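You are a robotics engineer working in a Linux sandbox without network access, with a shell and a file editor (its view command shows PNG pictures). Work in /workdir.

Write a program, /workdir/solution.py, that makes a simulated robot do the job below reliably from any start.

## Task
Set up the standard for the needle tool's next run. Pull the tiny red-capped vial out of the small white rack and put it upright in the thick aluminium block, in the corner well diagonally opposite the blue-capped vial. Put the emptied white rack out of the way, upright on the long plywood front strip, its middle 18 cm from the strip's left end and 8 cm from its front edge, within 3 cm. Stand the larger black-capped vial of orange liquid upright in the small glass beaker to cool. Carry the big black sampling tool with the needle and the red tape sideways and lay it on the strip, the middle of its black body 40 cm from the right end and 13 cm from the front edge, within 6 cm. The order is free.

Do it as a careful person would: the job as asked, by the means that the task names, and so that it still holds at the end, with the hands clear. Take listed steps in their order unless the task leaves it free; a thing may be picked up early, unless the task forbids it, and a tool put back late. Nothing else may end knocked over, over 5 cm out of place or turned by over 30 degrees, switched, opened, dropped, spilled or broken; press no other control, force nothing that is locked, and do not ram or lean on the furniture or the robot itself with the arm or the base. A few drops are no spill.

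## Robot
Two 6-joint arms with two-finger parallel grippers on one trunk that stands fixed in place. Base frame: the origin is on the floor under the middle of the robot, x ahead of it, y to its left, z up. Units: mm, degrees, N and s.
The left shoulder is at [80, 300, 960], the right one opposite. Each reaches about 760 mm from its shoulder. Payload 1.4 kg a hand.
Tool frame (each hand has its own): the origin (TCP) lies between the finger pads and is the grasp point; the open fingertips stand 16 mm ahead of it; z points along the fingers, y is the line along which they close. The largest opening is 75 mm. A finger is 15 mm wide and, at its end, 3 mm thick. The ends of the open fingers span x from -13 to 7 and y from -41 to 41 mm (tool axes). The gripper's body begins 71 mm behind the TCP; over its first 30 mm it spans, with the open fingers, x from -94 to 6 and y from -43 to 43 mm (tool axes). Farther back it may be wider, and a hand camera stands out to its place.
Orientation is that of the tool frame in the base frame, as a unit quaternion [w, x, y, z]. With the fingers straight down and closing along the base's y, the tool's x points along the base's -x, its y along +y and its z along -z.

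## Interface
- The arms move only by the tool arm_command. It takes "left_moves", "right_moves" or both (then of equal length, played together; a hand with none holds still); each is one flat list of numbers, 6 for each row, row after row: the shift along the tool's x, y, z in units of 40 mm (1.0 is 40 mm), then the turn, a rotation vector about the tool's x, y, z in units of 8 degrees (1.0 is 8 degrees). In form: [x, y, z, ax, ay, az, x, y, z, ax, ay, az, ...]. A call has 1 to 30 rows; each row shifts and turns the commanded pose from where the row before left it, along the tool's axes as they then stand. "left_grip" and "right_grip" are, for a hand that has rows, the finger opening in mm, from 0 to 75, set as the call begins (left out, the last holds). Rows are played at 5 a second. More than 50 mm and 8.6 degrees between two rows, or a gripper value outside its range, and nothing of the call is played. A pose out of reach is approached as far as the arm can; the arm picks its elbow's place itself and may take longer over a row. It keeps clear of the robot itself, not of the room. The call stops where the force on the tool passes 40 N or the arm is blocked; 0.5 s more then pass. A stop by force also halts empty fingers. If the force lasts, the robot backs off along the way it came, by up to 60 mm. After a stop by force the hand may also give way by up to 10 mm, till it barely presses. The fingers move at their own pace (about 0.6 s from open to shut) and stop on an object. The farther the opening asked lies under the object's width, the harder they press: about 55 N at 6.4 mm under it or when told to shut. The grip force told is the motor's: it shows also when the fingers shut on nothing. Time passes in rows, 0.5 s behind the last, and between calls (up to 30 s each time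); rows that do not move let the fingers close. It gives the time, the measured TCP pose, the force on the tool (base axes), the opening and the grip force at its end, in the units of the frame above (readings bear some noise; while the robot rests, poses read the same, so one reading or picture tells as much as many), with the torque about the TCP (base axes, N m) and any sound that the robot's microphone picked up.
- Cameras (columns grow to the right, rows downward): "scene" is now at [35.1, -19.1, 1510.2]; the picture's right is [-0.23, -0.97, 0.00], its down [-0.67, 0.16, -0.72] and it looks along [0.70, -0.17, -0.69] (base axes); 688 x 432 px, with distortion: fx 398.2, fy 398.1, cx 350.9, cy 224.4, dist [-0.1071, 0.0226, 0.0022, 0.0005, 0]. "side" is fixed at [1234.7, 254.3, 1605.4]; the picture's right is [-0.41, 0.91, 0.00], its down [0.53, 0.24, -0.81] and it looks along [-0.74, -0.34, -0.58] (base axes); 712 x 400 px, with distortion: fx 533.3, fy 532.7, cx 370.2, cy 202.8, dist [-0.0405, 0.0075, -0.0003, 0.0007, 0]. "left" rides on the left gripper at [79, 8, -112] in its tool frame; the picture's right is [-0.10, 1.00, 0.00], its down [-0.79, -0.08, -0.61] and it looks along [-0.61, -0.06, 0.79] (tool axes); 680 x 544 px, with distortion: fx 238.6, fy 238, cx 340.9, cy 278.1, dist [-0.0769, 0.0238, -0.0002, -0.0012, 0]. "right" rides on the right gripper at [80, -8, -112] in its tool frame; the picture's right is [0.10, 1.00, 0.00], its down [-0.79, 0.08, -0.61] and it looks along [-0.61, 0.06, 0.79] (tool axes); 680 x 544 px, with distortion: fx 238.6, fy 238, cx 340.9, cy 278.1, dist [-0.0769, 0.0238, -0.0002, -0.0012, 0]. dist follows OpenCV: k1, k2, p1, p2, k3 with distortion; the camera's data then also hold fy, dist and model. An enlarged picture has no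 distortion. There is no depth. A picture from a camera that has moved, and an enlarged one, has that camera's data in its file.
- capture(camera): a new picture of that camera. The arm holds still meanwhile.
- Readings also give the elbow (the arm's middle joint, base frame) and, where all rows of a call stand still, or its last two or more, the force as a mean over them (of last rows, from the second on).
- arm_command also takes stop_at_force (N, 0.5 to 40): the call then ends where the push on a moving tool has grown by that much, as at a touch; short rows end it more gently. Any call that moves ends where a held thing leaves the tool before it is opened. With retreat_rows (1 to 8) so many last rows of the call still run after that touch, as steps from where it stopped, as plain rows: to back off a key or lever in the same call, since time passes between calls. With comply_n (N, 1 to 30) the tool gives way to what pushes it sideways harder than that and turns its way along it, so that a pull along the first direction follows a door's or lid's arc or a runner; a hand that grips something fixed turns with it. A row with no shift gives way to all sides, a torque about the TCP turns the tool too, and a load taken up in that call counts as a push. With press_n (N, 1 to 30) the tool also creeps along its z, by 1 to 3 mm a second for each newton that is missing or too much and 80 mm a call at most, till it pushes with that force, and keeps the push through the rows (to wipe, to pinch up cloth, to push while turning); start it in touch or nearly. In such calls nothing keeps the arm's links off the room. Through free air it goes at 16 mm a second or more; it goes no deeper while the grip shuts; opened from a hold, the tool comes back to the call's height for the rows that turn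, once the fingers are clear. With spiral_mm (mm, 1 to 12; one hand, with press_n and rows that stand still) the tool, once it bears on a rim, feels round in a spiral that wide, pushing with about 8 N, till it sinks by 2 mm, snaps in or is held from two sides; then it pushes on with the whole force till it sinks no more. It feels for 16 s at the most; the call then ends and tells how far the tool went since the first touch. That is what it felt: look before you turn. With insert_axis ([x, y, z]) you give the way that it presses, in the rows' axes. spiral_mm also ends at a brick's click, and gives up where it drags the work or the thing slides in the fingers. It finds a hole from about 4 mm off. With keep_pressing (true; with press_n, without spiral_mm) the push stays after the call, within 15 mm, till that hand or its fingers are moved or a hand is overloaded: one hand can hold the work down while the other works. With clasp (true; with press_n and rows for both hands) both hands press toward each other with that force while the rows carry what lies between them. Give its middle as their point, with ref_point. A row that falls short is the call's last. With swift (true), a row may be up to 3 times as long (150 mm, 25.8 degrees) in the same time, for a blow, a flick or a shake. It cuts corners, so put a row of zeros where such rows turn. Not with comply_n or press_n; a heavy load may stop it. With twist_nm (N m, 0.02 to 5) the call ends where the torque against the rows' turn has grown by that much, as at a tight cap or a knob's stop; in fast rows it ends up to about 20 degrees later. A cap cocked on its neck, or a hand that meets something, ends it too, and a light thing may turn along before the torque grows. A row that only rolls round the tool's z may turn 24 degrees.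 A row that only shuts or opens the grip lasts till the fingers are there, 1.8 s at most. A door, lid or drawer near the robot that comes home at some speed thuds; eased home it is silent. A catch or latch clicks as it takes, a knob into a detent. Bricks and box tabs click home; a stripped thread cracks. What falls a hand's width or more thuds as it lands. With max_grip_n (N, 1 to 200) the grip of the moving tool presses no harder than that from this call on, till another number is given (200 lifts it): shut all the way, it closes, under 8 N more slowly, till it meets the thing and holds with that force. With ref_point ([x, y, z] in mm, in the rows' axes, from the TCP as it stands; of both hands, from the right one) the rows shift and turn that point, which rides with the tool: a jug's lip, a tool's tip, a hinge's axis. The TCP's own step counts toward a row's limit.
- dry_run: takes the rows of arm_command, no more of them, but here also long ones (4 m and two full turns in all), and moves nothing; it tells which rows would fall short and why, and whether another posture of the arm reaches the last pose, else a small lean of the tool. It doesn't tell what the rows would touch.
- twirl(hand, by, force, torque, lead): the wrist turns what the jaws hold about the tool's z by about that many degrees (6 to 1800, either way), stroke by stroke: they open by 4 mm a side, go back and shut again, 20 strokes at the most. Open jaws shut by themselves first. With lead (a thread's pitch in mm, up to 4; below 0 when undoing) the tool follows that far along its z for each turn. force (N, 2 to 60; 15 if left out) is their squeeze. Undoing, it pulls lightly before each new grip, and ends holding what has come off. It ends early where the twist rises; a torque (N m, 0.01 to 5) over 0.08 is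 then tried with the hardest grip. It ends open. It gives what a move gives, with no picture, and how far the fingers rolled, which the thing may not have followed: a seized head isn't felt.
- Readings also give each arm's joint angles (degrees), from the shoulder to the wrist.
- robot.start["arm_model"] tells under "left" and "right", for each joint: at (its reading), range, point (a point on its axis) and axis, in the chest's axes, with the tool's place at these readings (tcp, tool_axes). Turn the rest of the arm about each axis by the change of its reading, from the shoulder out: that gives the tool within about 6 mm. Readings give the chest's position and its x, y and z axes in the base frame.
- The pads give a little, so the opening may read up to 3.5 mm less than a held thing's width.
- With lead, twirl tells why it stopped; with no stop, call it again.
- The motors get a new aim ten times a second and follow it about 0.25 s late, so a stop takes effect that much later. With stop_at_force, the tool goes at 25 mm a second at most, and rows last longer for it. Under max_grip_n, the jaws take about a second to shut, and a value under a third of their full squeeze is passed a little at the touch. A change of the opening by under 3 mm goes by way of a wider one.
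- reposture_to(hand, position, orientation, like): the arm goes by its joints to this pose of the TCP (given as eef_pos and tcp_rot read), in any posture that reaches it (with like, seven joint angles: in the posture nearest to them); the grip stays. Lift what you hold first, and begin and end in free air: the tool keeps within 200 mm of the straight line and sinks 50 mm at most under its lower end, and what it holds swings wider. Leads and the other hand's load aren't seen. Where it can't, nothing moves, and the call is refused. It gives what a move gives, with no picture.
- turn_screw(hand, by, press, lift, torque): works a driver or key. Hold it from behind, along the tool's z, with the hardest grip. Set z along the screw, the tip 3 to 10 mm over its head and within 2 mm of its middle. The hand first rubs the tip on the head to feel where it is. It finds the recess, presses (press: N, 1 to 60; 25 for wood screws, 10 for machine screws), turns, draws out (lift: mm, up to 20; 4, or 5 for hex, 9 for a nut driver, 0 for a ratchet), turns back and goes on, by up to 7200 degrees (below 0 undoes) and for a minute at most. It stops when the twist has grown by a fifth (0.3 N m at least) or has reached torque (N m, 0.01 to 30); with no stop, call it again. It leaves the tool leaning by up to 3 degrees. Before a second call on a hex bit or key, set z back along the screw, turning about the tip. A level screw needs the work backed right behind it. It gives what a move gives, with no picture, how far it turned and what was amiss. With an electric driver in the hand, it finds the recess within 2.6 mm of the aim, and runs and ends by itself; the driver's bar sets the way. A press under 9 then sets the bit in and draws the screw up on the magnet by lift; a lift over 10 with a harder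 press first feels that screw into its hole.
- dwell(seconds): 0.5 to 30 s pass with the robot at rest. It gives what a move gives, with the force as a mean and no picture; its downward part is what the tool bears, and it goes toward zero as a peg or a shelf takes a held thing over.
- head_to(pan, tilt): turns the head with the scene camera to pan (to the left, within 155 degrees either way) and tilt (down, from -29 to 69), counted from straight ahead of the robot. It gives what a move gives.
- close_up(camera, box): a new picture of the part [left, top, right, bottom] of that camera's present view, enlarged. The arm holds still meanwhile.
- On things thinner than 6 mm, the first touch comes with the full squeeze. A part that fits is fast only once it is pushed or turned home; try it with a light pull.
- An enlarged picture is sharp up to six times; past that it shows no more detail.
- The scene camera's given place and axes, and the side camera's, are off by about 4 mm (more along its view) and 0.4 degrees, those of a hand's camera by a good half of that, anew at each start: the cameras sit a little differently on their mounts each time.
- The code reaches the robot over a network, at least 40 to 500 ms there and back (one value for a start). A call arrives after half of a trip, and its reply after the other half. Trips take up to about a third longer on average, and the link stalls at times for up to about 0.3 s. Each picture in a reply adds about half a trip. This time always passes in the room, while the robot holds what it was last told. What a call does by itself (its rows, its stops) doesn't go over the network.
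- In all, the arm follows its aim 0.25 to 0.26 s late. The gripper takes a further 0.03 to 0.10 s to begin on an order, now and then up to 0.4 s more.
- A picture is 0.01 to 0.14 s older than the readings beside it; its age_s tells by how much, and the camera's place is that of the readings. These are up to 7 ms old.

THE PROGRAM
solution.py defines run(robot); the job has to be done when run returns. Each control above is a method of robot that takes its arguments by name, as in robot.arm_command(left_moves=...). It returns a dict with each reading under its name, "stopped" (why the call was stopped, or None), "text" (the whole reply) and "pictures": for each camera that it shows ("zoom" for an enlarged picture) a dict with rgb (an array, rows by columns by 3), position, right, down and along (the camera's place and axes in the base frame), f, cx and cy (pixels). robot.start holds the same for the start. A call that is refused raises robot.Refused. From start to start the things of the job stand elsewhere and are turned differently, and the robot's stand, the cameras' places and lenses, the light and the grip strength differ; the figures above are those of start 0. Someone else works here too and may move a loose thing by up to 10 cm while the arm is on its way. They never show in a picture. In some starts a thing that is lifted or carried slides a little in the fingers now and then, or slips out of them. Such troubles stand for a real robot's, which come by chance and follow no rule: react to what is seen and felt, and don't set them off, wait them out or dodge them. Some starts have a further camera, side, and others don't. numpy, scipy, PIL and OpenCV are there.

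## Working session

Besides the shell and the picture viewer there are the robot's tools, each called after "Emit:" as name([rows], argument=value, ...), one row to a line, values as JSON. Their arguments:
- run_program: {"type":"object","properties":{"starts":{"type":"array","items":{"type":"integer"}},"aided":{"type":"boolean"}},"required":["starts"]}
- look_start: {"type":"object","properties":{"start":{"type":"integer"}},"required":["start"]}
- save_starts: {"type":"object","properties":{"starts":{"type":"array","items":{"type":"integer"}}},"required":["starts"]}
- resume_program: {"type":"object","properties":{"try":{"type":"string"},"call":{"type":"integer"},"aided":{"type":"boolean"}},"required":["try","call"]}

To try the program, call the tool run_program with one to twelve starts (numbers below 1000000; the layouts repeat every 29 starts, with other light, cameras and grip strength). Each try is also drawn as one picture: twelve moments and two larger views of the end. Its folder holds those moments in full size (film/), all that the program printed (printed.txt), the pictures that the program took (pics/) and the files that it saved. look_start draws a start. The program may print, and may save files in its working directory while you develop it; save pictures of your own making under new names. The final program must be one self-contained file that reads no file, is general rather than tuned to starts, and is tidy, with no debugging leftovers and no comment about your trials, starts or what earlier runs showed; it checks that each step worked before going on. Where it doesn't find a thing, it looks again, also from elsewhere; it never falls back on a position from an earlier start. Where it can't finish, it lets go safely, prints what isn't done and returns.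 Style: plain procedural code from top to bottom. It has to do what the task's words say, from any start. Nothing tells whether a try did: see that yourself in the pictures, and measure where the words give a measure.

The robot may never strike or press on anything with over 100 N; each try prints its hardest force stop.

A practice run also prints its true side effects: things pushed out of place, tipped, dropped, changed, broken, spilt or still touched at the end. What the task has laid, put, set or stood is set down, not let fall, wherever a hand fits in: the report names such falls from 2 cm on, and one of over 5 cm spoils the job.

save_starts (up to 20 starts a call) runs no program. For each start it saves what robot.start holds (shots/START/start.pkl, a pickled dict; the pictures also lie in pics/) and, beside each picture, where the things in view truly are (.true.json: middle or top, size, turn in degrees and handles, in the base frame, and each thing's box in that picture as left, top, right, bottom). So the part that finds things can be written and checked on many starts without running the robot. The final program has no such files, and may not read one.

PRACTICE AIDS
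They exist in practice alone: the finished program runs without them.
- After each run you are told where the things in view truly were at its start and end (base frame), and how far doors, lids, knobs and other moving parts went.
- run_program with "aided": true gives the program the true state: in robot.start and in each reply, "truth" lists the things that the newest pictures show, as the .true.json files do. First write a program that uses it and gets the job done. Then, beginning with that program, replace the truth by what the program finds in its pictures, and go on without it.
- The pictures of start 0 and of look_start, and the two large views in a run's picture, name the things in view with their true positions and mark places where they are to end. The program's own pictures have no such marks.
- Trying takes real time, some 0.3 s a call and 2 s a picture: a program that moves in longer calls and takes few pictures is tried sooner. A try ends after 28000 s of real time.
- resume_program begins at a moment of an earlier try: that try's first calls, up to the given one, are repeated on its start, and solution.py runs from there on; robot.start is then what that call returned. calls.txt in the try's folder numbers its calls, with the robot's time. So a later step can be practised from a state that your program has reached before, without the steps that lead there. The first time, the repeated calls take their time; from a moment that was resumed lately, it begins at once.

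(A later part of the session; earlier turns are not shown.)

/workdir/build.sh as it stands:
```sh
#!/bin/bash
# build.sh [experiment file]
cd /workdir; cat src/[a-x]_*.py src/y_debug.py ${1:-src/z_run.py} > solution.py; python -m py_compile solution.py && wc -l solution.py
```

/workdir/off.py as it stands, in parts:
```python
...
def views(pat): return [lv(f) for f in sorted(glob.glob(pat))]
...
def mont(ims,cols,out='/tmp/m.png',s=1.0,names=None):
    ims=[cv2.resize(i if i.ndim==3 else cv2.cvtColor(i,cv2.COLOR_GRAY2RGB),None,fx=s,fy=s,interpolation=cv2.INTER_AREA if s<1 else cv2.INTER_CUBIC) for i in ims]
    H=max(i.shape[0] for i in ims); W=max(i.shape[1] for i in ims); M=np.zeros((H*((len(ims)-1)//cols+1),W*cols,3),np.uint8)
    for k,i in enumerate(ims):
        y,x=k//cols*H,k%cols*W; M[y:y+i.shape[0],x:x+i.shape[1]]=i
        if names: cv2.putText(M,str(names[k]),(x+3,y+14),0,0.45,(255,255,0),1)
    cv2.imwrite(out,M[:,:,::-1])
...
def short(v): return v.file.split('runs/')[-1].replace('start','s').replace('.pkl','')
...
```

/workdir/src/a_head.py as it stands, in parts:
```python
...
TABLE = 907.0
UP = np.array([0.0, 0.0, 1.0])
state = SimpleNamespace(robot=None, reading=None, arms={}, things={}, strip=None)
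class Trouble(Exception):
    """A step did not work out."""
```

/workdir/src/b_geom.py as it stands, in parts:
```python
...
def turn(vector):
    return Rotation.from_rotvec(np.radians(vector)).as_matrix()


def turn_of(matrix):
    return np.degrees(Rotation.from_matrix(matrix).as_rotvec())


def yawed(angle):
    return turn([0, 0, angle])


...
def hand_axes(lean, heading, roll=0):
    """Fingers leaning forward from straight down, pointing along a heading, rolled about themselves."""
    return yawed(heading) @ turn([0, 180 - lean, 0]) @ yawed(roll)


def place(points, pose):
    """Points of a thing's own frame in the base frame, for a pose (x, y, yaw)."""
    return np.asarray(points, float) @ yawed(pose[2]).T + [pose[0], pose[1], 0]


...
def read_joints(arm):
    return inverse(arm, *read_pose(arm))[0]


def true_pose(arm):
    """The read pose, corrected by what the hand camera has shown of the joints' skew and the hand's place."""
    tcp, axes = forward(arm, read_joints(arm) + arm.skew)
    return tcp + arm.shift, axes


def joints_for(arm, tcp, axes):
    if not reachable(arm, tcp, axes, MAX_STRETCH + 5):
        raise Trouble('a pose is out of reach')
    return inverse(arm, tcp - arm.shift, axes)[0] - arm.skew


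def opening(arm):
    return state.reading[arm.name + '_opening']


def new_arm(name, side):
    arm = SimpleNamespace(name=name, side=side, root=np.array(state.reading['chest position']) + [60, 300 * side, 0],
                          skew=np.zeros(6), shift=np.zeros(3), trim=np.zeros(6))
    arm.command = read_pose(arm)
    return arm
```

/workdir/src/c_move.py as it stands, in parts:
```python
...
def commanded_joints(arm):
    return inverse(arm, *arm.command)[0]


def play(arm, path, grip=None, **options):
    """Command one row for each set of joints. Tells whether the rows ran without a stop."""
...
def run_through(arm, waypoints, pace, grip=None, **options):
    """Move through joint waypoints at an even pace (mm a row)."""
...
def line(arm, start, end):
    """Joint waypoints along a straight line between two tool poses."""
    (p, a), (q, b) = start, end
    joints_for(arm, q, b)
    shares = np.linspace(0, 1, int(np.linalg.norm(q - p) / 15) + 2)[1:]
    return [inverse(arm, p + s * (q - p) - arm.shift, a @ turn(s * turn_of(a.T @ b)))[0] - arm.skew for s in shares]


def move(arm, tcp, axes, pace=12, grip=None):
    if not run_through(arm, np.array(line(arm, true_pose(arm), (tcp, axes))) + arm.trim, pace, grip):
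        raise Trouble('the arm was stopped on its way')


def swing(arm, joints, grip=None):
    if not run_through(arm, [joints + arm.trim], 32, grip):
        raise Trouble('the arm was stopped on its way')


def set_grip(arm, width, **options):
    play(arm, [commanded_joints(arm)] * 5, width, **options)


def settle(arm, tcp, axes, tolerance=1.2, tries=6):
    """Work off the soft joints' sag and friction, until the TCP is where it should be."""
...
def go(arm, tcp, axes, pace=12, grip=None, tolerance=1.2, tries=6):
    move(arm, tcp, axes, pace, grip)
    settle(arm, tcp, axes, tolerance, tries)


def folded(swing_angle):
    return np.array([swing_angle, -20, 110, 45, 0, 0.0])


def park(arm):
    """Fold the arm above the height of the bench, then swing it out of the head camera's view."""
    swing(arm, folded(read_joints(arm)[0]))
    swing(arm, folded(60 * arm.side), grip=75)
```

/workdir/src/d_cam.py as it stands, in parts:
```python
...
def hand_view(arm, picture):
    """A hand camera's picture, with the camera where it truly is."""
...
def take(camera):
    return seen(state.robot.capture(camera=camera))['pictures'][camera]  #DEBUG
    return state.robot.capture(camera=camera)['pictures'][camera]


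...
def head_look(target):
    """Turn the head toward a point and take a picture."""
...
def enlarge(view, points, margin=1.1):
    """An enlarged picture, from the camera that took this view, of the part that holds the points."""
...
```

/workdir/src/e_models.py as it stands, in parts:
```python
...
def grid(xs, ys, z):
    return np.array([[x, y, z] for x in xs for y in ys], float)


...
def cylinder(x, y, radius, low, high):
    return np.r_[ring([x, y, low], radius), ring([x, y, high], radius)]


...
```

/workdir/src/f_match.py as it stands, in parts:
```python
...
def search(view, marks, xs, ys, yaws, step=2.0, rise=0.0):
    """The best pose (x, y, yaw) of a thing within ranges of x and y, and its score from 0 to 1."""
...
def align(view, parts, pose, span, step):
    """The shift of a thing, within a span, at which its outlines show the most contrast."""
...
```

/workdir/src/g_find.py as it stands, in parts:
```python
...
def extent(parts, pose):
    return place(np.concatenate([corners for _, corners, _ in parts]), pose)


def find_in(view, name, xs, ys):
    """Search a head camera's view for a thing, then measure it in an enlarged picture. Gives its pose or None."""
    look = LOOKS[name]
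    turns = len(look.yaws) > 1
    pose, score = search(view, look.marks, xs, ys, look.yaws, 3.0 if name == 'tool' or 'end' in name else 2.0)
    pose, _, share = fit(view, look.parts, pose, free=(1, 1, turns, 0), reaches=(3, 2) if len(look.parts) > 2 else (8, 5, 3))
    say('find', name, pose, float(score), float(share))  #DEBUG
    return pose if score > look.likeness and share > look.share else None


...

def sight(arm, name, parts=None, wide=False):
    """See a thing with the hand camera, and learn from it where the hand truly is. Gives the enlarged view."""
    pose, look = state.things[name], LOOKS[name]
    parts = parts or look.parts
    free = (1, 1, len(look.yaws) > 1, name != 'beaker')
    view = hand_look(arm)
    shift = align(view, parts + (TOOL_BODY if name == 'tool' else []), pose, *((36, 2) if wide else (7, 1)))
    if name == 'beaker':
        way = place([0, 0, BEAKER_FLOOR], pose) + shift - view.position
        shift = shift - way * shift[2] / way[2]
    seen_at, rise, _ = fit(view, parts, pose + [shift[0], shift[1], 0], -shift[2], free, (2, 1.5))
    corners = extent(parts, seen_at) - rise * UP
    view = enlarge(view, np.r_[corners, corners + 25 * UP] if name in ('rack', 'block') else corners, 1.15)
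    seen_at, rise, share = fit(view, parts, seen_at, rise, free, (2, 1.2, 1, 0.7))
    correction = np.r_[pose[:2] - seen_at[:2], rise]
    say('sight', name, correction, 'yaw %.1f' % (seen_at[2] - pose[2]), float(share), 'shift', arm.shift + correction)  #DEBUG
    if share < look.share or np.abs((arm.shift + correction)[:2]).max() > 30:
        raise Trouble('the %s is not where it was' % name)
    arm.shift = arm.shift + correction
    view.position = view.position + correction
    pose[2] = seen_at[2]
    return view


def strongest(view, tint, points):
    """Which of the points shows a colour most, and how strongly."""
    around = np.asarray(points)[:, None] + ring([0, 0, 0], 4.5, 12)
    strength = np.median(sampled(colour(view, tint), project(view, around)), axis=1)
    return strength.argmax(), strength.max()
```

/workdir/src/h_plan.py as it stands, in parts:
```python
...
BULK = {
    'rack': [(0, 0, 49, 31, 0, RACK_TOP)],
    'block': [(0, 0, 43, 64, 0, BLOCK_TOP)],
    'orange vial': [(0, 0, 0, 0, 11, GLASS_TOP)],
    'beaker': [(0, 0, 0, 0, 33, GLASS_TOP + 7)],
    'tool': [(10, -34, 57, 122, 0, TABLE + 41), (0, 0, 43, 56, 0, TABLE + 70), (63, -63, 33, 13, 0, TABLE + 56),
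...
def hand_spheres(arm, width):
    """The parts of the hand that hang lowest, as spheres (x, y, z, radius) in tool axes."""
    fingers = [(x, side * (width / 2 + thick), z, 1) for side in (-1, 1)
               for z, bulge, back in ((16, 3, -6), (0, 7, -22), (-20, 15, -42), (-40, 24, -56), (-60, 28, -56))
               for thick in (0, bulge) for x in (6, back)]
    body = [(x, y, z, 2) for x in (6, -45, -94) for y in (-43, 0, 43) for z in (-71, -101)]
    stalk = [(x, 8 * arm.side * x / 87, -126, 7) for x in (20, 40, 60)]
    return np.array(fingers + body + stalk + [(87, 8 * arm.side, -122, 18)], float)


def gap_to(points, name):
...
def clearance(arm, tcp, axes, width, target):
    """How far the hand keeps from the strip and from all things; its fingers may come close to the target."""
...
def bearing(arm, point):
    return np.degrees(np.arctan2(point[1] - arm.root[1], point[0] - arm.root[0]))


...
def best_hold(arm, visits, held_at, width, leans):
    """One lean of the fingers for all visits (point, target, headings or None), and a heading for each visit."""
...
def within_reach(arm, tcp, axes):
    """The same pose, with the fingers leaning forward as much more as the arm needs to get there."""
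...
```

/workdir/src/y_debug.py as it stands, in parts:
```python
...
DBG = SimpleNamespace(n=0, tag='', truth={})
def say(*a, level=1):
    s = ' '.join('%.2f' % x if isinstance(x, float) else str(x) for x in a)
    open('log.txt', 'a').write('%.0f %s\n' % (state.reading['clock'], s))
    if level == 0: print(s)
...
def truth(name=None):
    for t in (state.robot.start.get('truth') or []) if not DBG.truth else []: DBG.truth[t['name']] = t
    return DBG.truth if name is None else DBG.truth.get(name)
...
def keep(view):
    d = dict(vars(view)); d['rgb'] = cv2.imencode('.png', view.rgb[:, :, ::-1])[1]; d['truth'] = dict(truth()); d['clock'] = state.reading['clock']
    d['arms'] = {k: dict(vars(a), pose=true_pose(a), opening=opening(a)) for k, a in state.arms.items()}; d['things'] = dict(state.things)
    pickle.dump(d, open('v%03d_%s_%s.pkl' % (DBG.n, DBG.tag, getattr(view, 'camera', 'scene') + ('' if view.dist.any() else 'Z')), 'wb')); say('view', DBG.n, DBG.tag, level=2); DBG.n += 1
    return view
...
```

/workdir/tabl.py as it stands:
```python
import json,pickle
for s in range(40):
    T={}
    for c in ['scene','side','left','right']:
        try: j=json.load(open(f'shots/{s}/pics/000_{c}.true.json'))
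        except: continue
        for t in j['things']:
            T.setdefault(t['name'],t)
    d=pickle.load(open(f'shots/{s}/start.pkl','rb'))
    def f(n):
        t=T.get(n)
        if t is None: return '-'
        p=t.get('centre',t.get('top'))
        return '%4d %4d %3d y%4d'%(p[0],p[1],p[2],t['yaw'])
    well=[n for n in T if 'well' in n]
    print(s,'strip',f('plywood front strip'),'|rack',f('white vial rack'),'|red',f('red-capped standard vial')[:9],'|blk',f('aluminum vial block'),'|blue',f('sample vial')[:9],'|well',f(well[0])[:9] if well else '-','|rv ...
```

View /workdir/start0/pics/000_scene.png

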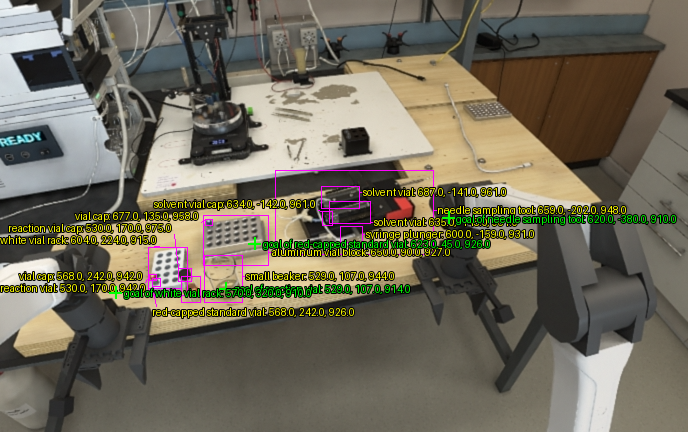

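```bash
cd /workdir; cat e4.py; python tabl.py 2>/dev/null | head -40; ls runs; ls old; cat mont.py
```

```text
def box(c, r, z0, z1): return [[c[0] + a, c[1] + b, z] for a in (-r, r) for b in (-r, r) for z in (z0, z1)]
def run(robot):
    L, R = start(robot); park(L); park(R)
    DBG.tag = 'survey'; v = head_look([600, 230, TABLE]); T = truth()
    C = lambda n: np.array(T[n].get('centre') or T[n]['top'])
    for y in (480, 280, 80): enlarge(v, [[x, y + d, TABLE] for x in (430, 780) for d in (-110, 110)], 1.0)
    DBG.tag = 'sbeaker'; enlarge(v, box(C('small beaker'), 60, 907, 980))
    DBG.tag = 'survey'; v = head_look([600, -350, TABLE]); T = truth()
    DBG.tag = 'stool'; enlarge(v, box(C('needle sampling tool'), 150, 907, 950), 1.0)
    swing(L, folded(0))
    well = C('front right well of the vial block')
    for tag, c, th, r, z in [('vial', C('reaction vial'), 45, 25, 980), ('beaker', C('small beaker'), 45, 40, 980), ('rack', C('red-capped standard vial'), 55, 0, 945), ('block', well, 57, 0, 960)]:
        DBG.tag = tag; ps = np.degrees(np.arctan2(c[1] - 300, c[0] - 60)); d = yawed(ps)[:, 0]
        p = np.r_[c[:2], 1045] - 35 * d
        while not reachable(L, p, hand_axes(th, ps)): th += 1
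        go(L, p, hand_axes(th, ps), pace=25, grip=40); v = hand_look(L)
        enlarge(v, box(c, r, 907, z) if r else box(C('white vial rack') if tag == 'rack' else well + [27, 45, 0], 55, z - 30, z - 10))
    park(L); swing(R, folded(0)); t = T['needle sampling tool']
    pose = np.r_[place([10.2, 56.6, 0], [*t['centre'][:2], t['yaw']])[:2], t['yaw']]; ps = wrapped(t['yaw'], 180); DBG.tag = 'tool'
    far = abs(t['yaw']) < 90
    p = place([-70, -30, 1040] if far else [90, -63, 1040], pose); A = hand_axes(50, ps, 90 if far else 0)
    go(R, p, A, pace=25, grip=40); v = hand_look(R); enlarge(v, place([[u, w, 945] for u in (-50, 70) for w in (-156, 88)], pose), 1.0)
    go(R, p - [-20, 0, 35], A); v = hand_look(R); enlarge(v, place([[u, w, z] for u in (-50, 20) for w in (-90, 30) for z in (941, 975)], pose), 1.0)
0 strip  621 -135 907 y -90 |rack  604  224 915 y -90 |red  568  242 |blk  650   90 927 y -90 |blue  677  135 |well  623   45 |rv  530  170 |bk  529  107 |tool  659 -202 948 y   8 [-13.3, 43.6] 4 front right
1 strip  621  -35 907 y -90 |rack  722  370 915 y -90 |red  686  388 |blk - |blue - |well  623  145 |rv  530  270 |bk  524  196 |tool  608 -132 948 y -13 [7.0, 50.9] 4 front right
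2 strip  621  -85 907 y -90 |rack  712  288 915 y -90 |red  676  306 |blk  650  140 927 y -90 |blue  677  185 |well  623   95 |rv  530  220 |bk  529  138 |tool  622 -224 948 y-170 [-2.3, 47.0] 4 front right
3 strip  621  -85 907 y -90 |rack  718  304 915 y -90 |red  682  322 |blk  650  140 927 y -90 |blue  677  185 |well  623   95 |rv  530  220 |bk  521   93 |tool  640 -211 948 y  -2 [-5.6, 52.3] 4 front right
4 strip  621  -85 907 y -90 |rack  614  404 915 y -90 |red  578  422 |blk - |blue - |well  623   95 |rv  530  220 |bk  520  111 |tool  674 -169 948 y -11 [5.7, 47.5] 4 front right
5 strip  521  -85 907 y -90 |rack  648  327 915 y -90 |red  612  345 |blk  550  140 927 y -90 |blue  577  185 |well  523   95 |rv  430  220 |bk  450   75 |tool  528 -214 948 y  -2 [7.5, 50.0] 4 front right
6 strip  621 -135 907 y -90 |rack  654  216 915 y -90 |red  618  234 |blk  650   90 927 y -90 |blue  677  135 |well  623   45 |rv  530  170 |bk  551   86 |tool  585 -252 948 y   3 [-4.3, 47.3] 4 front right
7 strip  621 -135 907 y -90 |rack  602  343 915 y -90 |red  566  361 |blk - |blue - |well  623   45 |rv  530  170 |bk  534  104 |tool  679 -214 948 y-172 [-1.1, 42.5] 4 front right
8 strip  571  -85 907 y -90 |rack  661  381 915 y -90 |red  625  399 |blk  600  140 927 y -90 |blue  627  185 |well  573   95 |rv  480  220 |bk  480   74 |tool  574 -260 948 y -13 [-9.2, 52.0] 4 front right
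9 strip  571  -85 907 y -90 |rack  605  420 915 y -90 |red  569  438 |blk - |blue - |well  573   95 |rv  480  220 |bk  506  163 |tool  637 -151 948 y  -4 [2.2, 56.4] 4 front right
10 strip  621  -85 907 y -90 |rack  708  318 915 y -90 |red  672  336 |blk  650  140 927 y -90 |blue  677  185 |well  623   95 |rv  530  220 |bk  545   69 |tool  615 -228 948 y -15 [-8.2, 41.0] 4 front right
11 strip  571  -85 907 y -90 |rack  661  271 915 y -90 |red  625  289 |blk  600  140 927 y -90 |blue - |well  573   95 |rv  480  220 |bk  567   29 |tool  599 -238 948 y 162 [-4.6, 48.8] 4 front right
12 strip  621 -135 907 y -90 |rack  547  261 915 y -90 |red  511  279 |blk - |blue - |well  623   45 |rv  530  170 |bk  519  -12 |tool  631 -273 948 y -11 [-4.4, 38.1] 4 front right
13 strip  621 -135 907 y -90 |rack  711  211 915 y -90 |red - |blk  650   90 927 y -90 |blue  677  135 |well  623   45 |rv  530  170 |bk  522   86 |tool  646 -307 948 y  -4 [-4.5, 53.2] 4 front right
14 strip  671  -85 907 y -90 |rack  653  408 915 y -90 |red  617  426 |blk - |blue - |well  673   95 |rv  580  220 |bk  584  111 |tool  683 -182 948 y -11 [8.2, 49.0] 4 front right
15 strip  671 -135 907 y -90 |rack  680  362 915 y -90 |red  644  380 |blk - |blue - |well  673   45 |rv  580  170 |bk  569   57 |tool  707 -237 948 y  19 [7.8, 46.9] 4 front right
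16 strip  571  -85 907 y -90 |rack  586  388 915 y -90 |red  550  406 |blk - |blue - |well  573   95 |rv  480  220 |bk  470   47 |tool  560 -200 948 y 180 [5.6, 51.5] 4 front right
17 strip - |rack  701  317 915 y -90 |red  665  335 |blk - |blue - |well  623   95 |rv  530  220 |bk  548   70 |tool  584 -189 948 y  -1 [-4.3, 50.8] 4 front right
18 strip  621  -35 907 y -90 |rack  704  309 915 y -90 |red - |blk  650  190 927 y -90 |blue - |well  623  145 |rv  530  270 |bk  532  181 |tool  584 -115 948 y-179 [8.3, 48.1] 4 front right
19 strip  621  -35 907 y -90 |rack  606  443 915 y -90 |red  570  461 |blk - |blue - |well  623  145 |rv  530  270 |bk  526  153 |tool  624 -122 948 y   8 [9.3, 43.1] 4 front right
20 strip  571 -135 907 y -90 |rack  642  353 915 y -90 |red  606  371 |blk  600   90 927 y -90 |blue  627  135 |well  573   45 |rv  480  170 |bk  470   31 |tool  593 -235 948 y 168 [1.2, 44.9] 4 front right
21 strip  571  -85 907 y -90 |rack  511  324 915 y -90 |red  475  342 |blk - |blue - |well  573   95 |rv  480  220 |bk  509   98 |tool  553 -209 948 y 170 [-2.4, 52.6] 4 front right
22 strip  621  -35 907 y -90 |rack  686  461 915 y -90 |red  650  479 |blk - |blue - |well  623  145 |rv  530  270 |bk  519  153 |tool  658 -157 948 y  10 [4.6, 46.1] 4 front right
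23 strip  621  -85 907 y -90 |rack  722  349 915 y -90 |red  686  367 |blk - |blue - |well  623   95 |rv  530  220 |bk  545  148 |tool  610 -154 948 y 177 [2.2, 51.7] 4 front right
24 strip  571  -85 907 y -90 |rack  614  287 915 y -90 |red  578  305 |blk  600  140 927 y -90 |blue  627  185 |well  573   95 |rv  480  220 |bk  503  133 |tool  567 -152 948 y-176 [-8.5, 56.6] 4 front right
25 strip  621  -35 907 y -90 |rack  677  396 915 y -90 |red  641  414 |blk - |blue - |well  623  145 |rv  530  270 |bk  518  184 |tool  638 -171 948 y 161 [2.9, 50.1] 4 front right
26 strip  621  -85 907 y -90 |rack  675  292 915 y -90 |red  639  310 |blk  650  140 927 y -90 |blue  677  185 |well  623   95 |rv  530  220 |bk  537   71 |tool  629 -223 948 y-160 [0.7, 52.1] 4 front right
27 strip  571  -85 907 y -90 |rack  619  291 915 y -90 |red  583  309 |blk  600  140 927 y -90 |blue  627  185 |well  573   95 |rv  480  220 |bk  497   92 |tool  557 -155 948 y 178 [2.4, 55.0] 4 front right
28 strip  571  -85 907 y -90 |rack  503  275 915 y -90 |red  467  293 |blk  600  140 927 y -90 |blue  627  185 |well  573   95 |rv  480  220 |bk  503  149 |tool  567 -144 948 y   0 [-5.6, 57.4] 4 front right
29 strip  621 -135 907 y -90 |rack  604  224 915 y -90 |red  568  242 |blk  650   90 927 y -90 |blue  677  135 |well  623   45 |rv  530  170 |bk  529  107 |tool  659 -202 948 y   8 [-9.3, 37.5] 4 front right
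30 strip  621  -35 907 y -90 |rack  722  370 915 y -90 |red  686  388 |blk - |blue - |well  623  145 |rv  530  270 |bk  524  196 |tool  608 -132 948 y -13 [9.1, 44.6] 4 front right
31 strip  621  -85 907 y -90 |rack  712  288 915 y -90 |red  676  306 |blk  650  140 927 y -90 |blue  677  185 |well  623   95 |rv  530  220 |bk  529  138 |tool  622 -224 948 y-170 [-10.1, 51.1] 4 front right
32 strip  621  -85 907 y -90 |rack  718  304 915 y -90 |red  682  322 |blk  650  140 927 y -90 |blue  677  185 |well  623   95 |rv  530  220 |bk  521   93 |tool  640 -211 948 y  -2 [1.7, 51.2] 4 front right
33 strip  621  -85 907 y -90 |rack  614  404 915 y -90 |red  578  422 |blk - |blue - |well  623   95 |rv  530  220 |bk  520  111 |tool  674 -169 948 y -11 [-1.8, 39.9] 4 front right
34 strip  521  -85 907 y -90 |rack  648  327 915 y -90 |red - |blk  550  140 927 y -90 |blue  577  185 |well  523   95 |rv  430  220 |bk  450   75 |tool  528 -214 948 y  -2 [5.4, 58.8] 4 front right
35 strip  621 -135 907 y -90 |rack  654  216 915 y -90 |red  618  234 |blk  650   90 927 y -90 |blue  677  135 |well  623   45 |rv  530  170 |bk  551   86 |tool  585 -252 948 y   3 [-10.8, 55.3] 4 front right
36 strip  621 -135 907 y -90 |rack  602  343 915 y -90 |red  566  361 |blk - |blue - |well  623   45 |rv  530  170 |bk  534  104 |tool  679 -214 948 y-172 [-0.7, 42.4] 4 front right
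37 strip  571  -85 907 y -90 |rack  661  381 915 y -90 |red  625  399 |blk  600  140 927 y -90 |blue - |well  573   95 |rv  480  220 |bk  480   74 |tool  574 -260 948 y -13 [0.1, 40.5] 4 front right
38 strip  571  -85 907 y -90 |rack  605  420 915 y -90 |red  569  438 |blk - |blue - |well  573   95 |rv  480  220 |bk  506  163 |tool  637 -151 948 y  -4 [-0.3, 56.9] 4 front right
39 strip  621  -85 907 y -90 |rack  708  318 915 y -90 |red  672  336 |blk  650  140 927 y -90 |blue  677  185 |well  623   95 |rv  530  220 |bk  545   69 |tool  615 -228 948 y -15 [-5.3, 44.1] 4 front right
003_start0
004_start0
005_start11
005_start5
006_start11
006_start5
007_start16
007_start6
009_start0
010_start11
010_start15
010_start16
010_start22
010_start28
base.py
e1.py
e2.py
e3.py
kin.py
manh.py
toolba.py
vis0.py
import sys,cv2,numpy as np
# usage: mont.py out cols scale files...
out=sys.argv[1]; cols=int(sys.argv[2]); sc=float(sys.argv[3])
ims=[cv2.imread(f) for f in sys.argv[4:]]
names=[f.split('/')[-1] for f in sys.argv[4:]]
ims=[cv2.resize(i,None,fx=sc,fy=sc,interpolation=cv2.INTER_CUBIC if sc>1 else cv2.INTER_AREA) for i in ims]
h=max(i.shape[0] for i in ims); w=max(i.shape[1] for i in ims)
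rows=(len(ims)+cols-1)//cols
M=np.zeros((rows*h,cols*w,3),np.uint8)
for k,i in enumerate(ims):
    cv2.putText(i,names[k][:22],(3,12),0,0.4,(0,255,255),1)
    M[k//cols*h:k//cols*h+i.shape[0],k%cols*w:k%cols*w+i.shape[1]]=i
cv2.imwrite(out,M)
```

```bash
cd /workdir; python - <<'E'
import re
s=open('src/g_find.py').read()
a=s.index('def find_in'); b=s.index('def sight')
s=s[:a]+'''def strip_ranges():
    left, right = state.things['left end'], state.things['right end']
    return (left[0], left[0] + STRIP_DEPTH), (right[1], left[1])


def find_in(view, name, xs, ys):
    """Search a head camera's view for a thing. Gives its pose, or None."""
    look = LOOKS[name]
    pose, score = search(view, look.marks, xs, ys, look.yaws, 3.0 if name == 'tool' or 'end' in name else 2.0)
    pose, _, share = fit(view, look.parts, pose, free=(1, 1, len(look.yaws) > 1, 0),
                         reaches=(3, 2) if len(look.parts) > 2 else (8, 5, 3))
    say('find', name, pose, float(score), float(share), true_xy(name) - pose[:2])  #DEBUG
    return pose if score > look.likeness and share > look.share else None


def find(names, aims, ranges=None):
    """Look for things with the head camera, from one direction after another, and note their poses."""
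    missing = list(names)
    for aim in aims:
        view = head_look([600, aim, TABLE])
        for name in list(missing):
            pose = find_in(view, name, *(ranges or strip_ranges()))
            if pose is not None:
                state.things[name] = pose
                missing.remove(name)
        if not missing:
            return view
    raise Trouble('the %s is not to be seen' % missing[0])


def find_strip():
    find(['left end'], (500, 700, 300), ((250, 800), (250, 1050)))
    find(['right end'], (-500, -700, -300), ((250, 800), (-1050, -250)))


def find_small(*names):
    return find(names, state.things['left end'][1] - np.array([300, 500, 100, 700]))


def inspect(name):
    """An enlarged view of a thing from the head camera, with the thing's pose as that view shows it."""
    look, pose = LOOKS[name], state.things[name]
    corners = extent(look.parts, pose)
    view = enlarge(head_look(corners.mean(0)), np.r_[corners, corners + 25 * UP], 1.3)
    shift = align(view, look.parts, pose, 7, 1)
    seen_at, rise, share = fit(view, look.parts, pose + [shift[0], shift[1], 0], -shift[2], (1, 1, len(look.yaws) > 1, 0), (2, 1.5, 1))
    say('inspect', name, seen_at - pose, float(rise), float(share))  #DEBUG
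    view.position = view.position + np.r_[pose[:2] - seen_at[:2], rise]
    return view


'''+s[b:]
open('src/g_find.py','w').write(s)

s=open('src/h_plan.py').read()
s=s.replace("""    return np.array(fingers + body + stalk + [(87, 8 * arm.side, -122, 18)], float)
""","""    return np.array(fingers + body + stalk + [(87, 8 * arm.side, -122, 18)], float)
""")
s+='''

def level_ahead(axes):
    way = axes[:, 2] * [1, 1, 0]
    return way / np.linalg.norm(way)


def free_way(arm, tcp, axes):
    """How far the hand and its load keep from all things."""
    load = tcp + arm.load[:, :3] @ axes.T
    gaps = [(gap_to(load, name) - arm.load[:, 3]).min() for name in BULK if name in state.things and len(load)]
    return min([clearance(arm, tcp, axes, opening(arm), None), *gaps])


def travel(arm, tcp, axes, grip=None, pace=22, margin=12):
    """Go up, across and down to a pose, no higher than it takes to clear everything."""
    start, start_axes = true_pose(arm)
    tcp, axes = within_reach(arm, tcp, axes)
    shares = np.linspace(0, 1, int(np.linalg.norm(tcp - start) / 15) + 3)
    for height in np.arange(min(start[2], tcp[2]), TABLE + 250, 6):
        poses = [within_reach(arm, np.maximum(start + s * (tcp - start), [-np.inf, -np.inf, height]),
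                              start_axes @ turn(s * turn_of(start_axes.T @ axes))) for s in shares]
        if min(free_way(arm, *pose) for pose in poses) > margin:
            break
    say('travel', tcp, 'height', float(height), level=2)  #DEBUG
    waypoints = line(arm, (start, start_axes), poses[0]) + [joints_for(arm, *pose) for pose in poses] + line(arm, poses[-1], (tcp, axes))
    if not run_through(arm, np.array(waypoints) + arm.trim, pace, grip):
        raise Trouble('the arm was stopped on its way')
'''
open('src/h_plan.py','w').write(s)
s=open('src/b_geom.py').read()
s=s.replace("trim=np.zeros(6))","trim=np.zeros(6), load=np.zeros((0, 4)))")
open('src/b_geom.py','w').write(s)
s=open('src/y_debug.py').read()
s+='''TN = {'rack': 'white vial rack', 'block': 'front right well of the vial block', 'orange vial': 'reaction vial', 'beaker': 'small beaker', 'tool': 'needle sampling tool', 'left end': 'plywood front strip', 'right end': 'plywood front strip', 'red': 'red-capped standard vial'}
def true_xy(n):
    t = truth(TN[n])
    if not t: return np.full(2, np.nan)
    c = np.array(t.get('centre') or t['top'], float)[:2]
    if n == 'tool': return place([10.2, 56.6, 0], [c[0], c[1], t['yaw']])[:2]
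    return c + {'block': [27, 45], 'left end': [-131, 635], 'right end': [-131, -645]}.get(n, [0, 0])
def tell(n):
    t = truth(TN[n]); say('TRUTH', n, t and {k: t[k] for k in t if k in ('centre', 'top', 'yaw', 'tilt', 'size')})
def snap(arm, tag, pts=None):
    old = DBG.tag; DBG.tag = tag
    v = keep(hand_view(arm, take(arm.name)))
    if pts is not None: enlarge(v, pts, 1.0)
    DBG.tag = old
'''
open('src/y_debug.py','w').write(s)
E
cat > src/m_hold.py <<'E'


# ---------------------------------------------------------------- taking and setting down

def unfold(arm, point):
    if true_pose(arm)[0][2] > TABLE + 200:
        swing(arm, folded(bearing(arm, point)))


def reach_for(arm, name, tcp, axes, width):
    """Bring the open fingers just over a grasp pose, steering by the hand camera."""
    unfold(arm, tcp)
    travel(arm, tcp + 65 * UP - 30 * level_ahead(axes), axes, width)
    sight(arm, name, wide=True)
    go(arm, *within_reach(arm, tcp + 25 * UP, axes), tolerance=2.5)
    return sight(arm, name)


def check_grip(arm, width):
    if not width - 5 < opening(arm) < width + 2:
        raise Trouble('the fingers do not hold it')


def grasp(arm, width, force):
    set_grip(arm, 0, max_grip_n=force)
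    say('grasp', float(opening(arm)), float(state.reading[arm.name + '_grip_force']))  #DEBUG
    check_grip(arm, width)


def touch_down(arm, depth, step=2.0):
    """Lower the hand in short steps until it no longer follows, by the depth at most. Tells whether it touched."""
    tcp, axes = true_pose(arm)
    lowest, heights = tcp[2] - depth, [tcp[2]]
    trim = commanded_joints(arm) - read_joints(arm)
    for count in range(1, int((depth + 20) / step)):
        play(arm, [joints_for(arm, tcp - count * step * UP, axes) + trim])
        heights.append(true_pose(arm)[0][2])
        lag = heights[-1] - (tcp[2] - count * step)
        say('down', count, true_pose(arm)[0] - tcp, float(lag), commanded_joints(arm) - read_joints(arm), level=2)  #DEBUG
        if heights[-1] < lowest:
            return False
        if lag > 9 and heights[-3] - heights[-1] < 0.4 * 2 * step:
            return True
    return True


def release(arm, width, rise=45):
    """Stop pressing, open the fingers and take them away upward."""
    tcp, axes = true_pose(arm)
    play(arm, [read_joints(arm) + arm.trim])
    set_grip(arm, width, max_grip_n=200)
    arm.load = np.zeros((0, 4))
    move(arm, *within_reach(arm, tcp + rise * UP - 0.3 * rise * level_ahead(axes), axes), pace=8)


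def load_up(arm, name, points, radius):
    tcp, axes = true_pose(arm)
    arm.load = np.c_[(np.array(points) - tcp) @ axes, np.full(len(points), radius)]
    state.things.pop(name, None)
E
cat > src/n_steps.py <<'E'


# ---------------------------------------------------------------- the orange vial

def cool_orange_vial(arm):
    held_at = np.array([1.0, 0, 8])
    cap = place([0, 0, GLASS_TOP - 5.5], state.things['orange vial'])
    cap_in_beaker = place([0, 0, cap[2] + BEAKER_FLOOR - TABLE], state.things['beaker'])
    lean, headings = best_hold(arm, [(cap, 'orange vial', None), (cap_in_beaker, 'beaker', None)], held_at, 40, range(34, 60, 3))
    axes = hand_axes(lean, headings[0])
    reach_for(arm, 'orange vial', cap - axes @ held_at, axes, 44)
    go(arm, cap - axes @ held_at, axes, pace=6)
    snap(arm, 'opre', cylinder(*cap[:2], 20, 905, 990))  #DEBUG
    grasp(arm, 21, 30)
    snap(arm, 'ogrip', cylinder(*cap[:2], 20, 905, 990))  #DEBUG
    tcp, axes = true_pose(arm)
    held_at = (cap - tcp) @ axes * [1, 0, 1]
    load_up(arm, 'orange vial', [cap - 57 * UP, cap - 30 * UP], 11)
    move(arm, *within_reach(arm, tcp + 20 * UP, axes), pace=6)
    axes = yawed(headings[1] - headings[0]) @ axes
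    tcp = cap_in_beaker - axes @ held_at
    travel(arm, tcp + 85 * UP - 45 * level_ahead(axes), axes, pace=15)
    check_grip(arm, 21)
    DBG.tag = 'beaker'  #DEBUG
    sight(arm, 'beaker', wide=True)
    snap(arm, 'oheld', true_pose(arm)[0] + cylinder(0, 0, 20, -80, 10))  #DEBUG
    go(arm, *within_reach(arm, tcp + 85 * UP, axes), tolerance=2.5)
    go(arm, tcp + 8 * UP, axes, pace=8, tolerance=2)
    say('touch', touch_down(arm, 16), true_pose(arm)[0] - tcp)
    snap(arm, 'odown', cylinder(*cap_in_beaker[:2], 30, 905, 990))  #DEBUG
    release(arm, 31)
    snap(arm, 'odone', cylinder(*cap_in_beaker[:2], 30, 905, 990))  #DEBUG
    tell('orange vial'); tell('beaker')  #DEBUG


# ---------------------------------------------------------------- the red vial

CORNER_WELLS = grid((-27, 27), (-45, 45), BLOCK_TOP)


def target_well():
    """The corner well diagonally opposite the blue cap, in the block's frame."""
    caps = CORNER_WELLS + (WELL_FLOOR + SMALL_VIAL - BLOCK_TOP) * UP
    index, strength = strongest(inspect('block'), 'blue', place(caps, state.things['block']))
    say('blue', index, float(strength))  #DEBUG
    return CORNER_WELLS[index] * [-1, -1, 1]


def red_hole():
    caps = RACK_HOLES + (RED_TOP - RACK_TOP) * UP
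    index, strength = strongest(inspect('rack'), 'red', place(caps, state.things['rack']))
    say('red', index, float(strength))  #DEBUG
    return caps[index] - 3 * UP


def move_red_vial(arm):
    held_at = np.array([1.5, 0, 9])
    well, hole = target_well(), red_hole()
    cap_in_well = well + (WELL_FLOOR + SMALL_VIAL - 3 - BLOCK_TOP) * UP
    cap = place(hole, state.things['rack'])
    lean, headings = best_hold(arm, [(cap, 'rack', None), (place(cap_in_well, state.things['block']), 'block', None)],
                               held_at, 30, range(40, 68, 2))
    axes = hand_axes(lean, headings[0])
    DBG.tag = 'rack'  #DEBUG
    reach_for(arm, 'rack', cap - axes @ held_at, axes, 30)
    cap = place(hole, state.things['rack'])
    go(arm, cap - axes @ held_at, axes, pace=6, tolerance=0.9)
    sight(arm, 'rack')
    settle(arm, cap - axes @ held_at, axes, tolerance=0.9)
    snap(arm, 'rpre', cylinder(*cap[:2], 12, 905, 950))  #DEBUG
    grasp(arm, 13, 30)
    snap(arm, 'rgrip', cylinder(*cap[:2], 12, 905, 950))  #DEBUG
    tcp, axes = true_pose(arm)
    held_at = (cap - tcp) @ axes
    say('held_at', held_at)
    held_at[1] = 0
    load_up(arm, None, [cap - 26 * UP], 6)
    move(arm, *within_reach(arm, tcp + 32 * UP, axes), pace=4)
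    snap(arm, 'rheld', true_pose(arm)[0] + cylinder(0, 0, 12, -45, 5))  #DEBUG
    tell('rack')
    axes = yawed(headings[1] - headings[0]) @ axes
    tcp = place(cap_in_well, state.things['block']) - axes @ held_at
    travel(arm, tcp + 50 * UP, axes, pace=15)
    check_grip(arm, 13)
    DBG.tag = 'block'  #DEBUG
    sight(arm, 'block', wide=True)
    for height in (30, 26):
        tcp = place(cap_in_well, state.things['block']) - axes @ held_at
        go(arm, tcp + height * UP, axes, pace=6, tolerance=0.7)
        sight(arm, 'block')
        snap(arm, 'rover', place(well, state.things['block']) + cylinder(0, 0, 12, -5, 45))  #DEBUG
        tell('red'); tell('block'); say('miss', true_pose(arm)[0] - tcp)
    settle(arm, tcp + 26 * UP, axes, tolerance=0.6)
    say('miss', true_pose(arm)[0] - tcp)
    say('touch', touch_down(arm, 32), true_pose(arm)[0] - tcp)
    snap(arm, 'rdown', place(well, state.things['block']) + cylinder(0, 0, 12, -5, 45))  #DEBUG
    tell('red')
    release(arm, 24)
    snap(arm, 'rdone', place(well, state.things['block']) + cylinder(0, 0, 12, -5, 45))  #DEBUG
    tell('red')


# ---------------------------------------------------------------- the rack

def rack_goal():
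    return np.r_[state.things['left end'][:2] + [80, -180], 0]


def clear_rack_away(arm):
    held_at, grip_point = np.array([6.0, 0, 16]), np.array([-20, 0, TABLE + 5])
    pose, goal = state.things['rack'], rack_goal()
    lean, _ = best_hold(arm, [(place(grip_point, pose), 'rack', [pose[2]]), (place(grip_point, goal), 'rack', [0])],
                        held_at, 75, range(30, 62, 2))
    axes = hand_axes(lean, pose[2])
    DBG.tag = 'rack2'  #DEBUG
    reach_for(arm, 'rack', place(grip_point, pose) - axes @ held_at, axes, 75)
    axes = hand_axes(lean, pose[2])
    go(arm, place(grip_point, pose) - axes @ held_at, axes, pace=6, tolerance=1.5)
    grasp(arm, 62, 30)
    snap(arm, 'kgrip')  #DEBUG
    tcp, axes = true_pose(arm)
    load_up(arm, 'rack', place(grid((-41, 0, 41), (-23, 23), TABLE + 8), pose), 8)
    move(arm, *within_reach(arm, tcp + 18 * UP, axes), pace=6)
    tcp, axes = place((tcp - place([0, 0, 0], pose)) @ yawed(pose[2]), goal), yawed(-pose[2]) @ axes
    travel(arm, tcp + 18 * UP, axes, pace=15, margin=5)
    check_grip(arm, 62)
    snap(arm, 'kheld')  #DEBUG
    go(arm, tcp + 10 * UP, axes, pace=6, tolerance=2.5)
    say('touch', touch_down(arm, 22), true_pose(arm)[0] - tcp)
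    release(arm, 75)
    state.things['rack'] = goal
    snap(arm, 'kdone')  #DEBUG
    tell('rack')
E
cat > e5.py <<'E'
def run(robot):
    L, R = start(robot); park(L); park(R)
    DBG.tag = 'survey'; find_strip(); find_small('block', 'rack', 'beaker', 'orange vial'); find(['tool'], (-200, -400, 0))
    for step in (cool_orange_vial, move_red_vial, clear_rack_away):
        try:
            DBG.tag = step.__name__[:4]
            step(L); park(L)
        except Trouble as t:
            say('TROUBLE', step.__name__, t, level=0); return
E
./build.sh e5.py
```

```text
1040 solution.py
```

Emit:
run_program(starts=[0], aided=true)

```text
start 0: the program ran to its end; ended at 60 s after 32 calls; force stops 0; side effects: reaction vial/cap is still touched; picture: runs/011_start0/film.png
truly, at the start (base frame, mm): red-capped standard vial middle [568.0, 242.0, 926.0], turned -90.0 degrees; front right well of the vial block top [623.0, 45.0, 926.0], turned -90.0 degrees; reaction vial middle [530.0, 170.0, 942.0], turned -90.0 degrees; small beaker middle [529.0, 107.0, 944.0], turned -44.0 degrees; white vial rack middle [604.0, 224.0, 915.0], turned -90.0 degrees; plywood front strip top [621.0, -135.0, 907.0], turned -90.0 degrees; needle sampling tool middle [659.0, -202.0, 948.0], turned 8.0 degrees; vial cap middle [568.0, 242.0, 942.0], turned -90.0 degrees; reaction vial cap middle [530.0, 170.0, 975.0], turned -90.0 degrees; syringe plunger middle [600.0, -159.0, 931.0], slid to 0.0 (shut 0.0, open 30.0); solvent vial middle [635.0, -148.0, 961.0], turned 8.0 degrees; solvent vial cap middle [634.0, -142.0, 961.0], turned 8.0 degrees; sample vial middle [677.0, 135.0, 942.0], turned -90.0 degrees; aluminum vial block middle [650.0, 90.0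, 927.0], turned -90.0 degrees; vial cap middle [677.0, 135.0, 958.0], turned -90.0 degrees; solvent vial middle [687.0, -141.0, 961.0], turned 8.0 degrees
truly, at the end (base frame, mm): red-capped standard vial middle [568.0, 242.0, 926.0], turned -90.0 degrees; front right well of the vial block top [623.0, 45.0, 926.0], turned -90.0 degrees; reaction vial middle [495.0, 130.0, 1025.0], turned -49.0 degrees; small beaker middle [529.0, 107.0, 944.0], turned -44.0 degrees; white vial rack middle [604.0, 224.0, 915.0], turned -90.0 degrees; plywood front strip top [621.0, -135.0, 907.0], turned -90.0 degrees; needle sampling tool middle [659.0, -202.0, 948.0], turned 8.0 degrees; reaction vial cap middle [495.0, 128.0, 1058.0], turned -49.0 degrees; vial cap middle [568.0, 242.0, 942.0], turned -90.0 degrees; vial cap middle [677.0, 135.0, 958.0], turned -90.0 degrees; aluminum vial block middle [650.0, 90.0, 927.0], turned -90.0 degrees; sample vial middle [677.0, 135.0, 942.0], turned -90.0 degrees; solvent vial cap middle [634.0, -142.0, 961.0], turned 8.0 degrees; solvent vial cap middle [686.0, -134.0, 961.0], turned 8.0 degrees; solvent vial middle [635.0, -148.0, 961.0], turned 8.0 degrees; syringe plunger middle [600.0, -159.0, 931.0], slid to 0.0 (shut 0.0, open 30.0)
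truly, parts that move: syringe plunger slides from 0 (shut) to 30 (open) mm: 0 at the start, 0 to 0 on the way, 0 at the end
TROUBLE cool_orange_vial the beaker is not where it was
```

```bash
cd /workdir; cat runs/011_start0/log.txt; ls runs/011_start0; cat > vm.py <<'E'
exec(open('off.py').read())
# vm.py cols scale glob...
V=[v for p in sys.argv[3:] for v in views('runs/'+p)]
mont([v.rgb[::-1,::-1] if 'scene' not in v.file else v.rgb for v in V],int(sys.argv[1]),s=float(sys.argv[2]),names=[short(v) for v in V])
E
python vm.py 3 0.62 '011_start0/v0*left*'
```

```text
13 view 0 survey
13 find left end [488.6 498.5   0.2] 1.00 0.99 [1.4 1.5]
13 view 1 survey
13 find right end [ 485.5 -785.5    0.2] 0.89 0.75 [4.5 5.5]
13 view 2 survey
13 find block [651.4  86.7   0. ] 0.99 0.72 [-1.4  3.3]
13 find rack [604.5 220.5  -0.3] 0.92 0.98 [-0.5  3.5]
13 find beaker [529.1 103.7   0. ] 0.71 0.94 [-0.1  3.3]
13 find orange vial [526.2 165.3   0. ] 0.44 0.77 [3.8 4.7]
13 view 3 survey
13 find tool [ 645.4 -155.7   18.1] 0.74 0.50 [15.8 11.1]
13 hold 46 [np.float64(-64.11127401535893), np.float64(-22.71102925816159)] 16.71
13 travel [ 510.9  196.9 1045.8] height 1045.78
34 look left [ 0.9 -4.4 -1.8] [-0.2 -0.8 -0.8 -1.3  0.2  2.5]
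34 view 4 cool
34 view 5 cool
34 sight orange vial [-5.7 -9.8 -7.4] yaw 0.0 0.55 shift [-5.7 -9.8 -7.4]
38 settle 1 [-0.8 -0.2 -1.9] [-0.3  0.2  0.4 -0.7  0.6 -0.5]
38 look left [ 0.  -0.1 -0. ] [-0.2 -0.8 -0.8 -1.4  0.3  2.5]
38 view 6 cool
38 view 7 cool
38 sight orange vial [-1.1  0.2  0.2] yaw 0.0 0.50 shift [-6.8 -9.6 -7.2]
43 settle 1 [-0.   0.4 -0.5] [-0.3  0.4  0.2 -0.2  0.5 -0.4]
43 view 8 opre
43 view 9 opre
46 grasp 20.10 26.60
46 view 10 ogrip
46 view 11 ogrip
49 travel [ 483.2  122.9 1071.6] height 1073.73
58 look left [ 0.9  0.3 -0.2] [-0.2 -0.6 -0.6 -1.1  0.7  3.1]
58 view 12 beaker
58 view 13 beaker
58 sight beaker [ 0.6  6.  -0. ] yaw 0.0 0.40 shift [-6.2 -3.6 -7.2]
58 TROUBLE cool_orange_vial the beaker is not where it was
calls.txt
film
film.png
log.txt
moves.txt
pics
printed.txt
solution.py
v000_survey_scene.pkl
v001_survey_scene.pkl
v002_survey_scene.pkl
v003_survey_scene.pkl
v004_cool_left.pkl
v005_cool_leftZ.pkl
v006_cool_left.pkl
v007_cool_leftZ.pkl
v008_opre_left.pkl
v009_opre_leftZ.pkl
v010_ogrip_left.pkl
v011_ogrip_leftZ.pkl
v012_beaker_left.pkl
v013_beaker_leftZ.pkl
```

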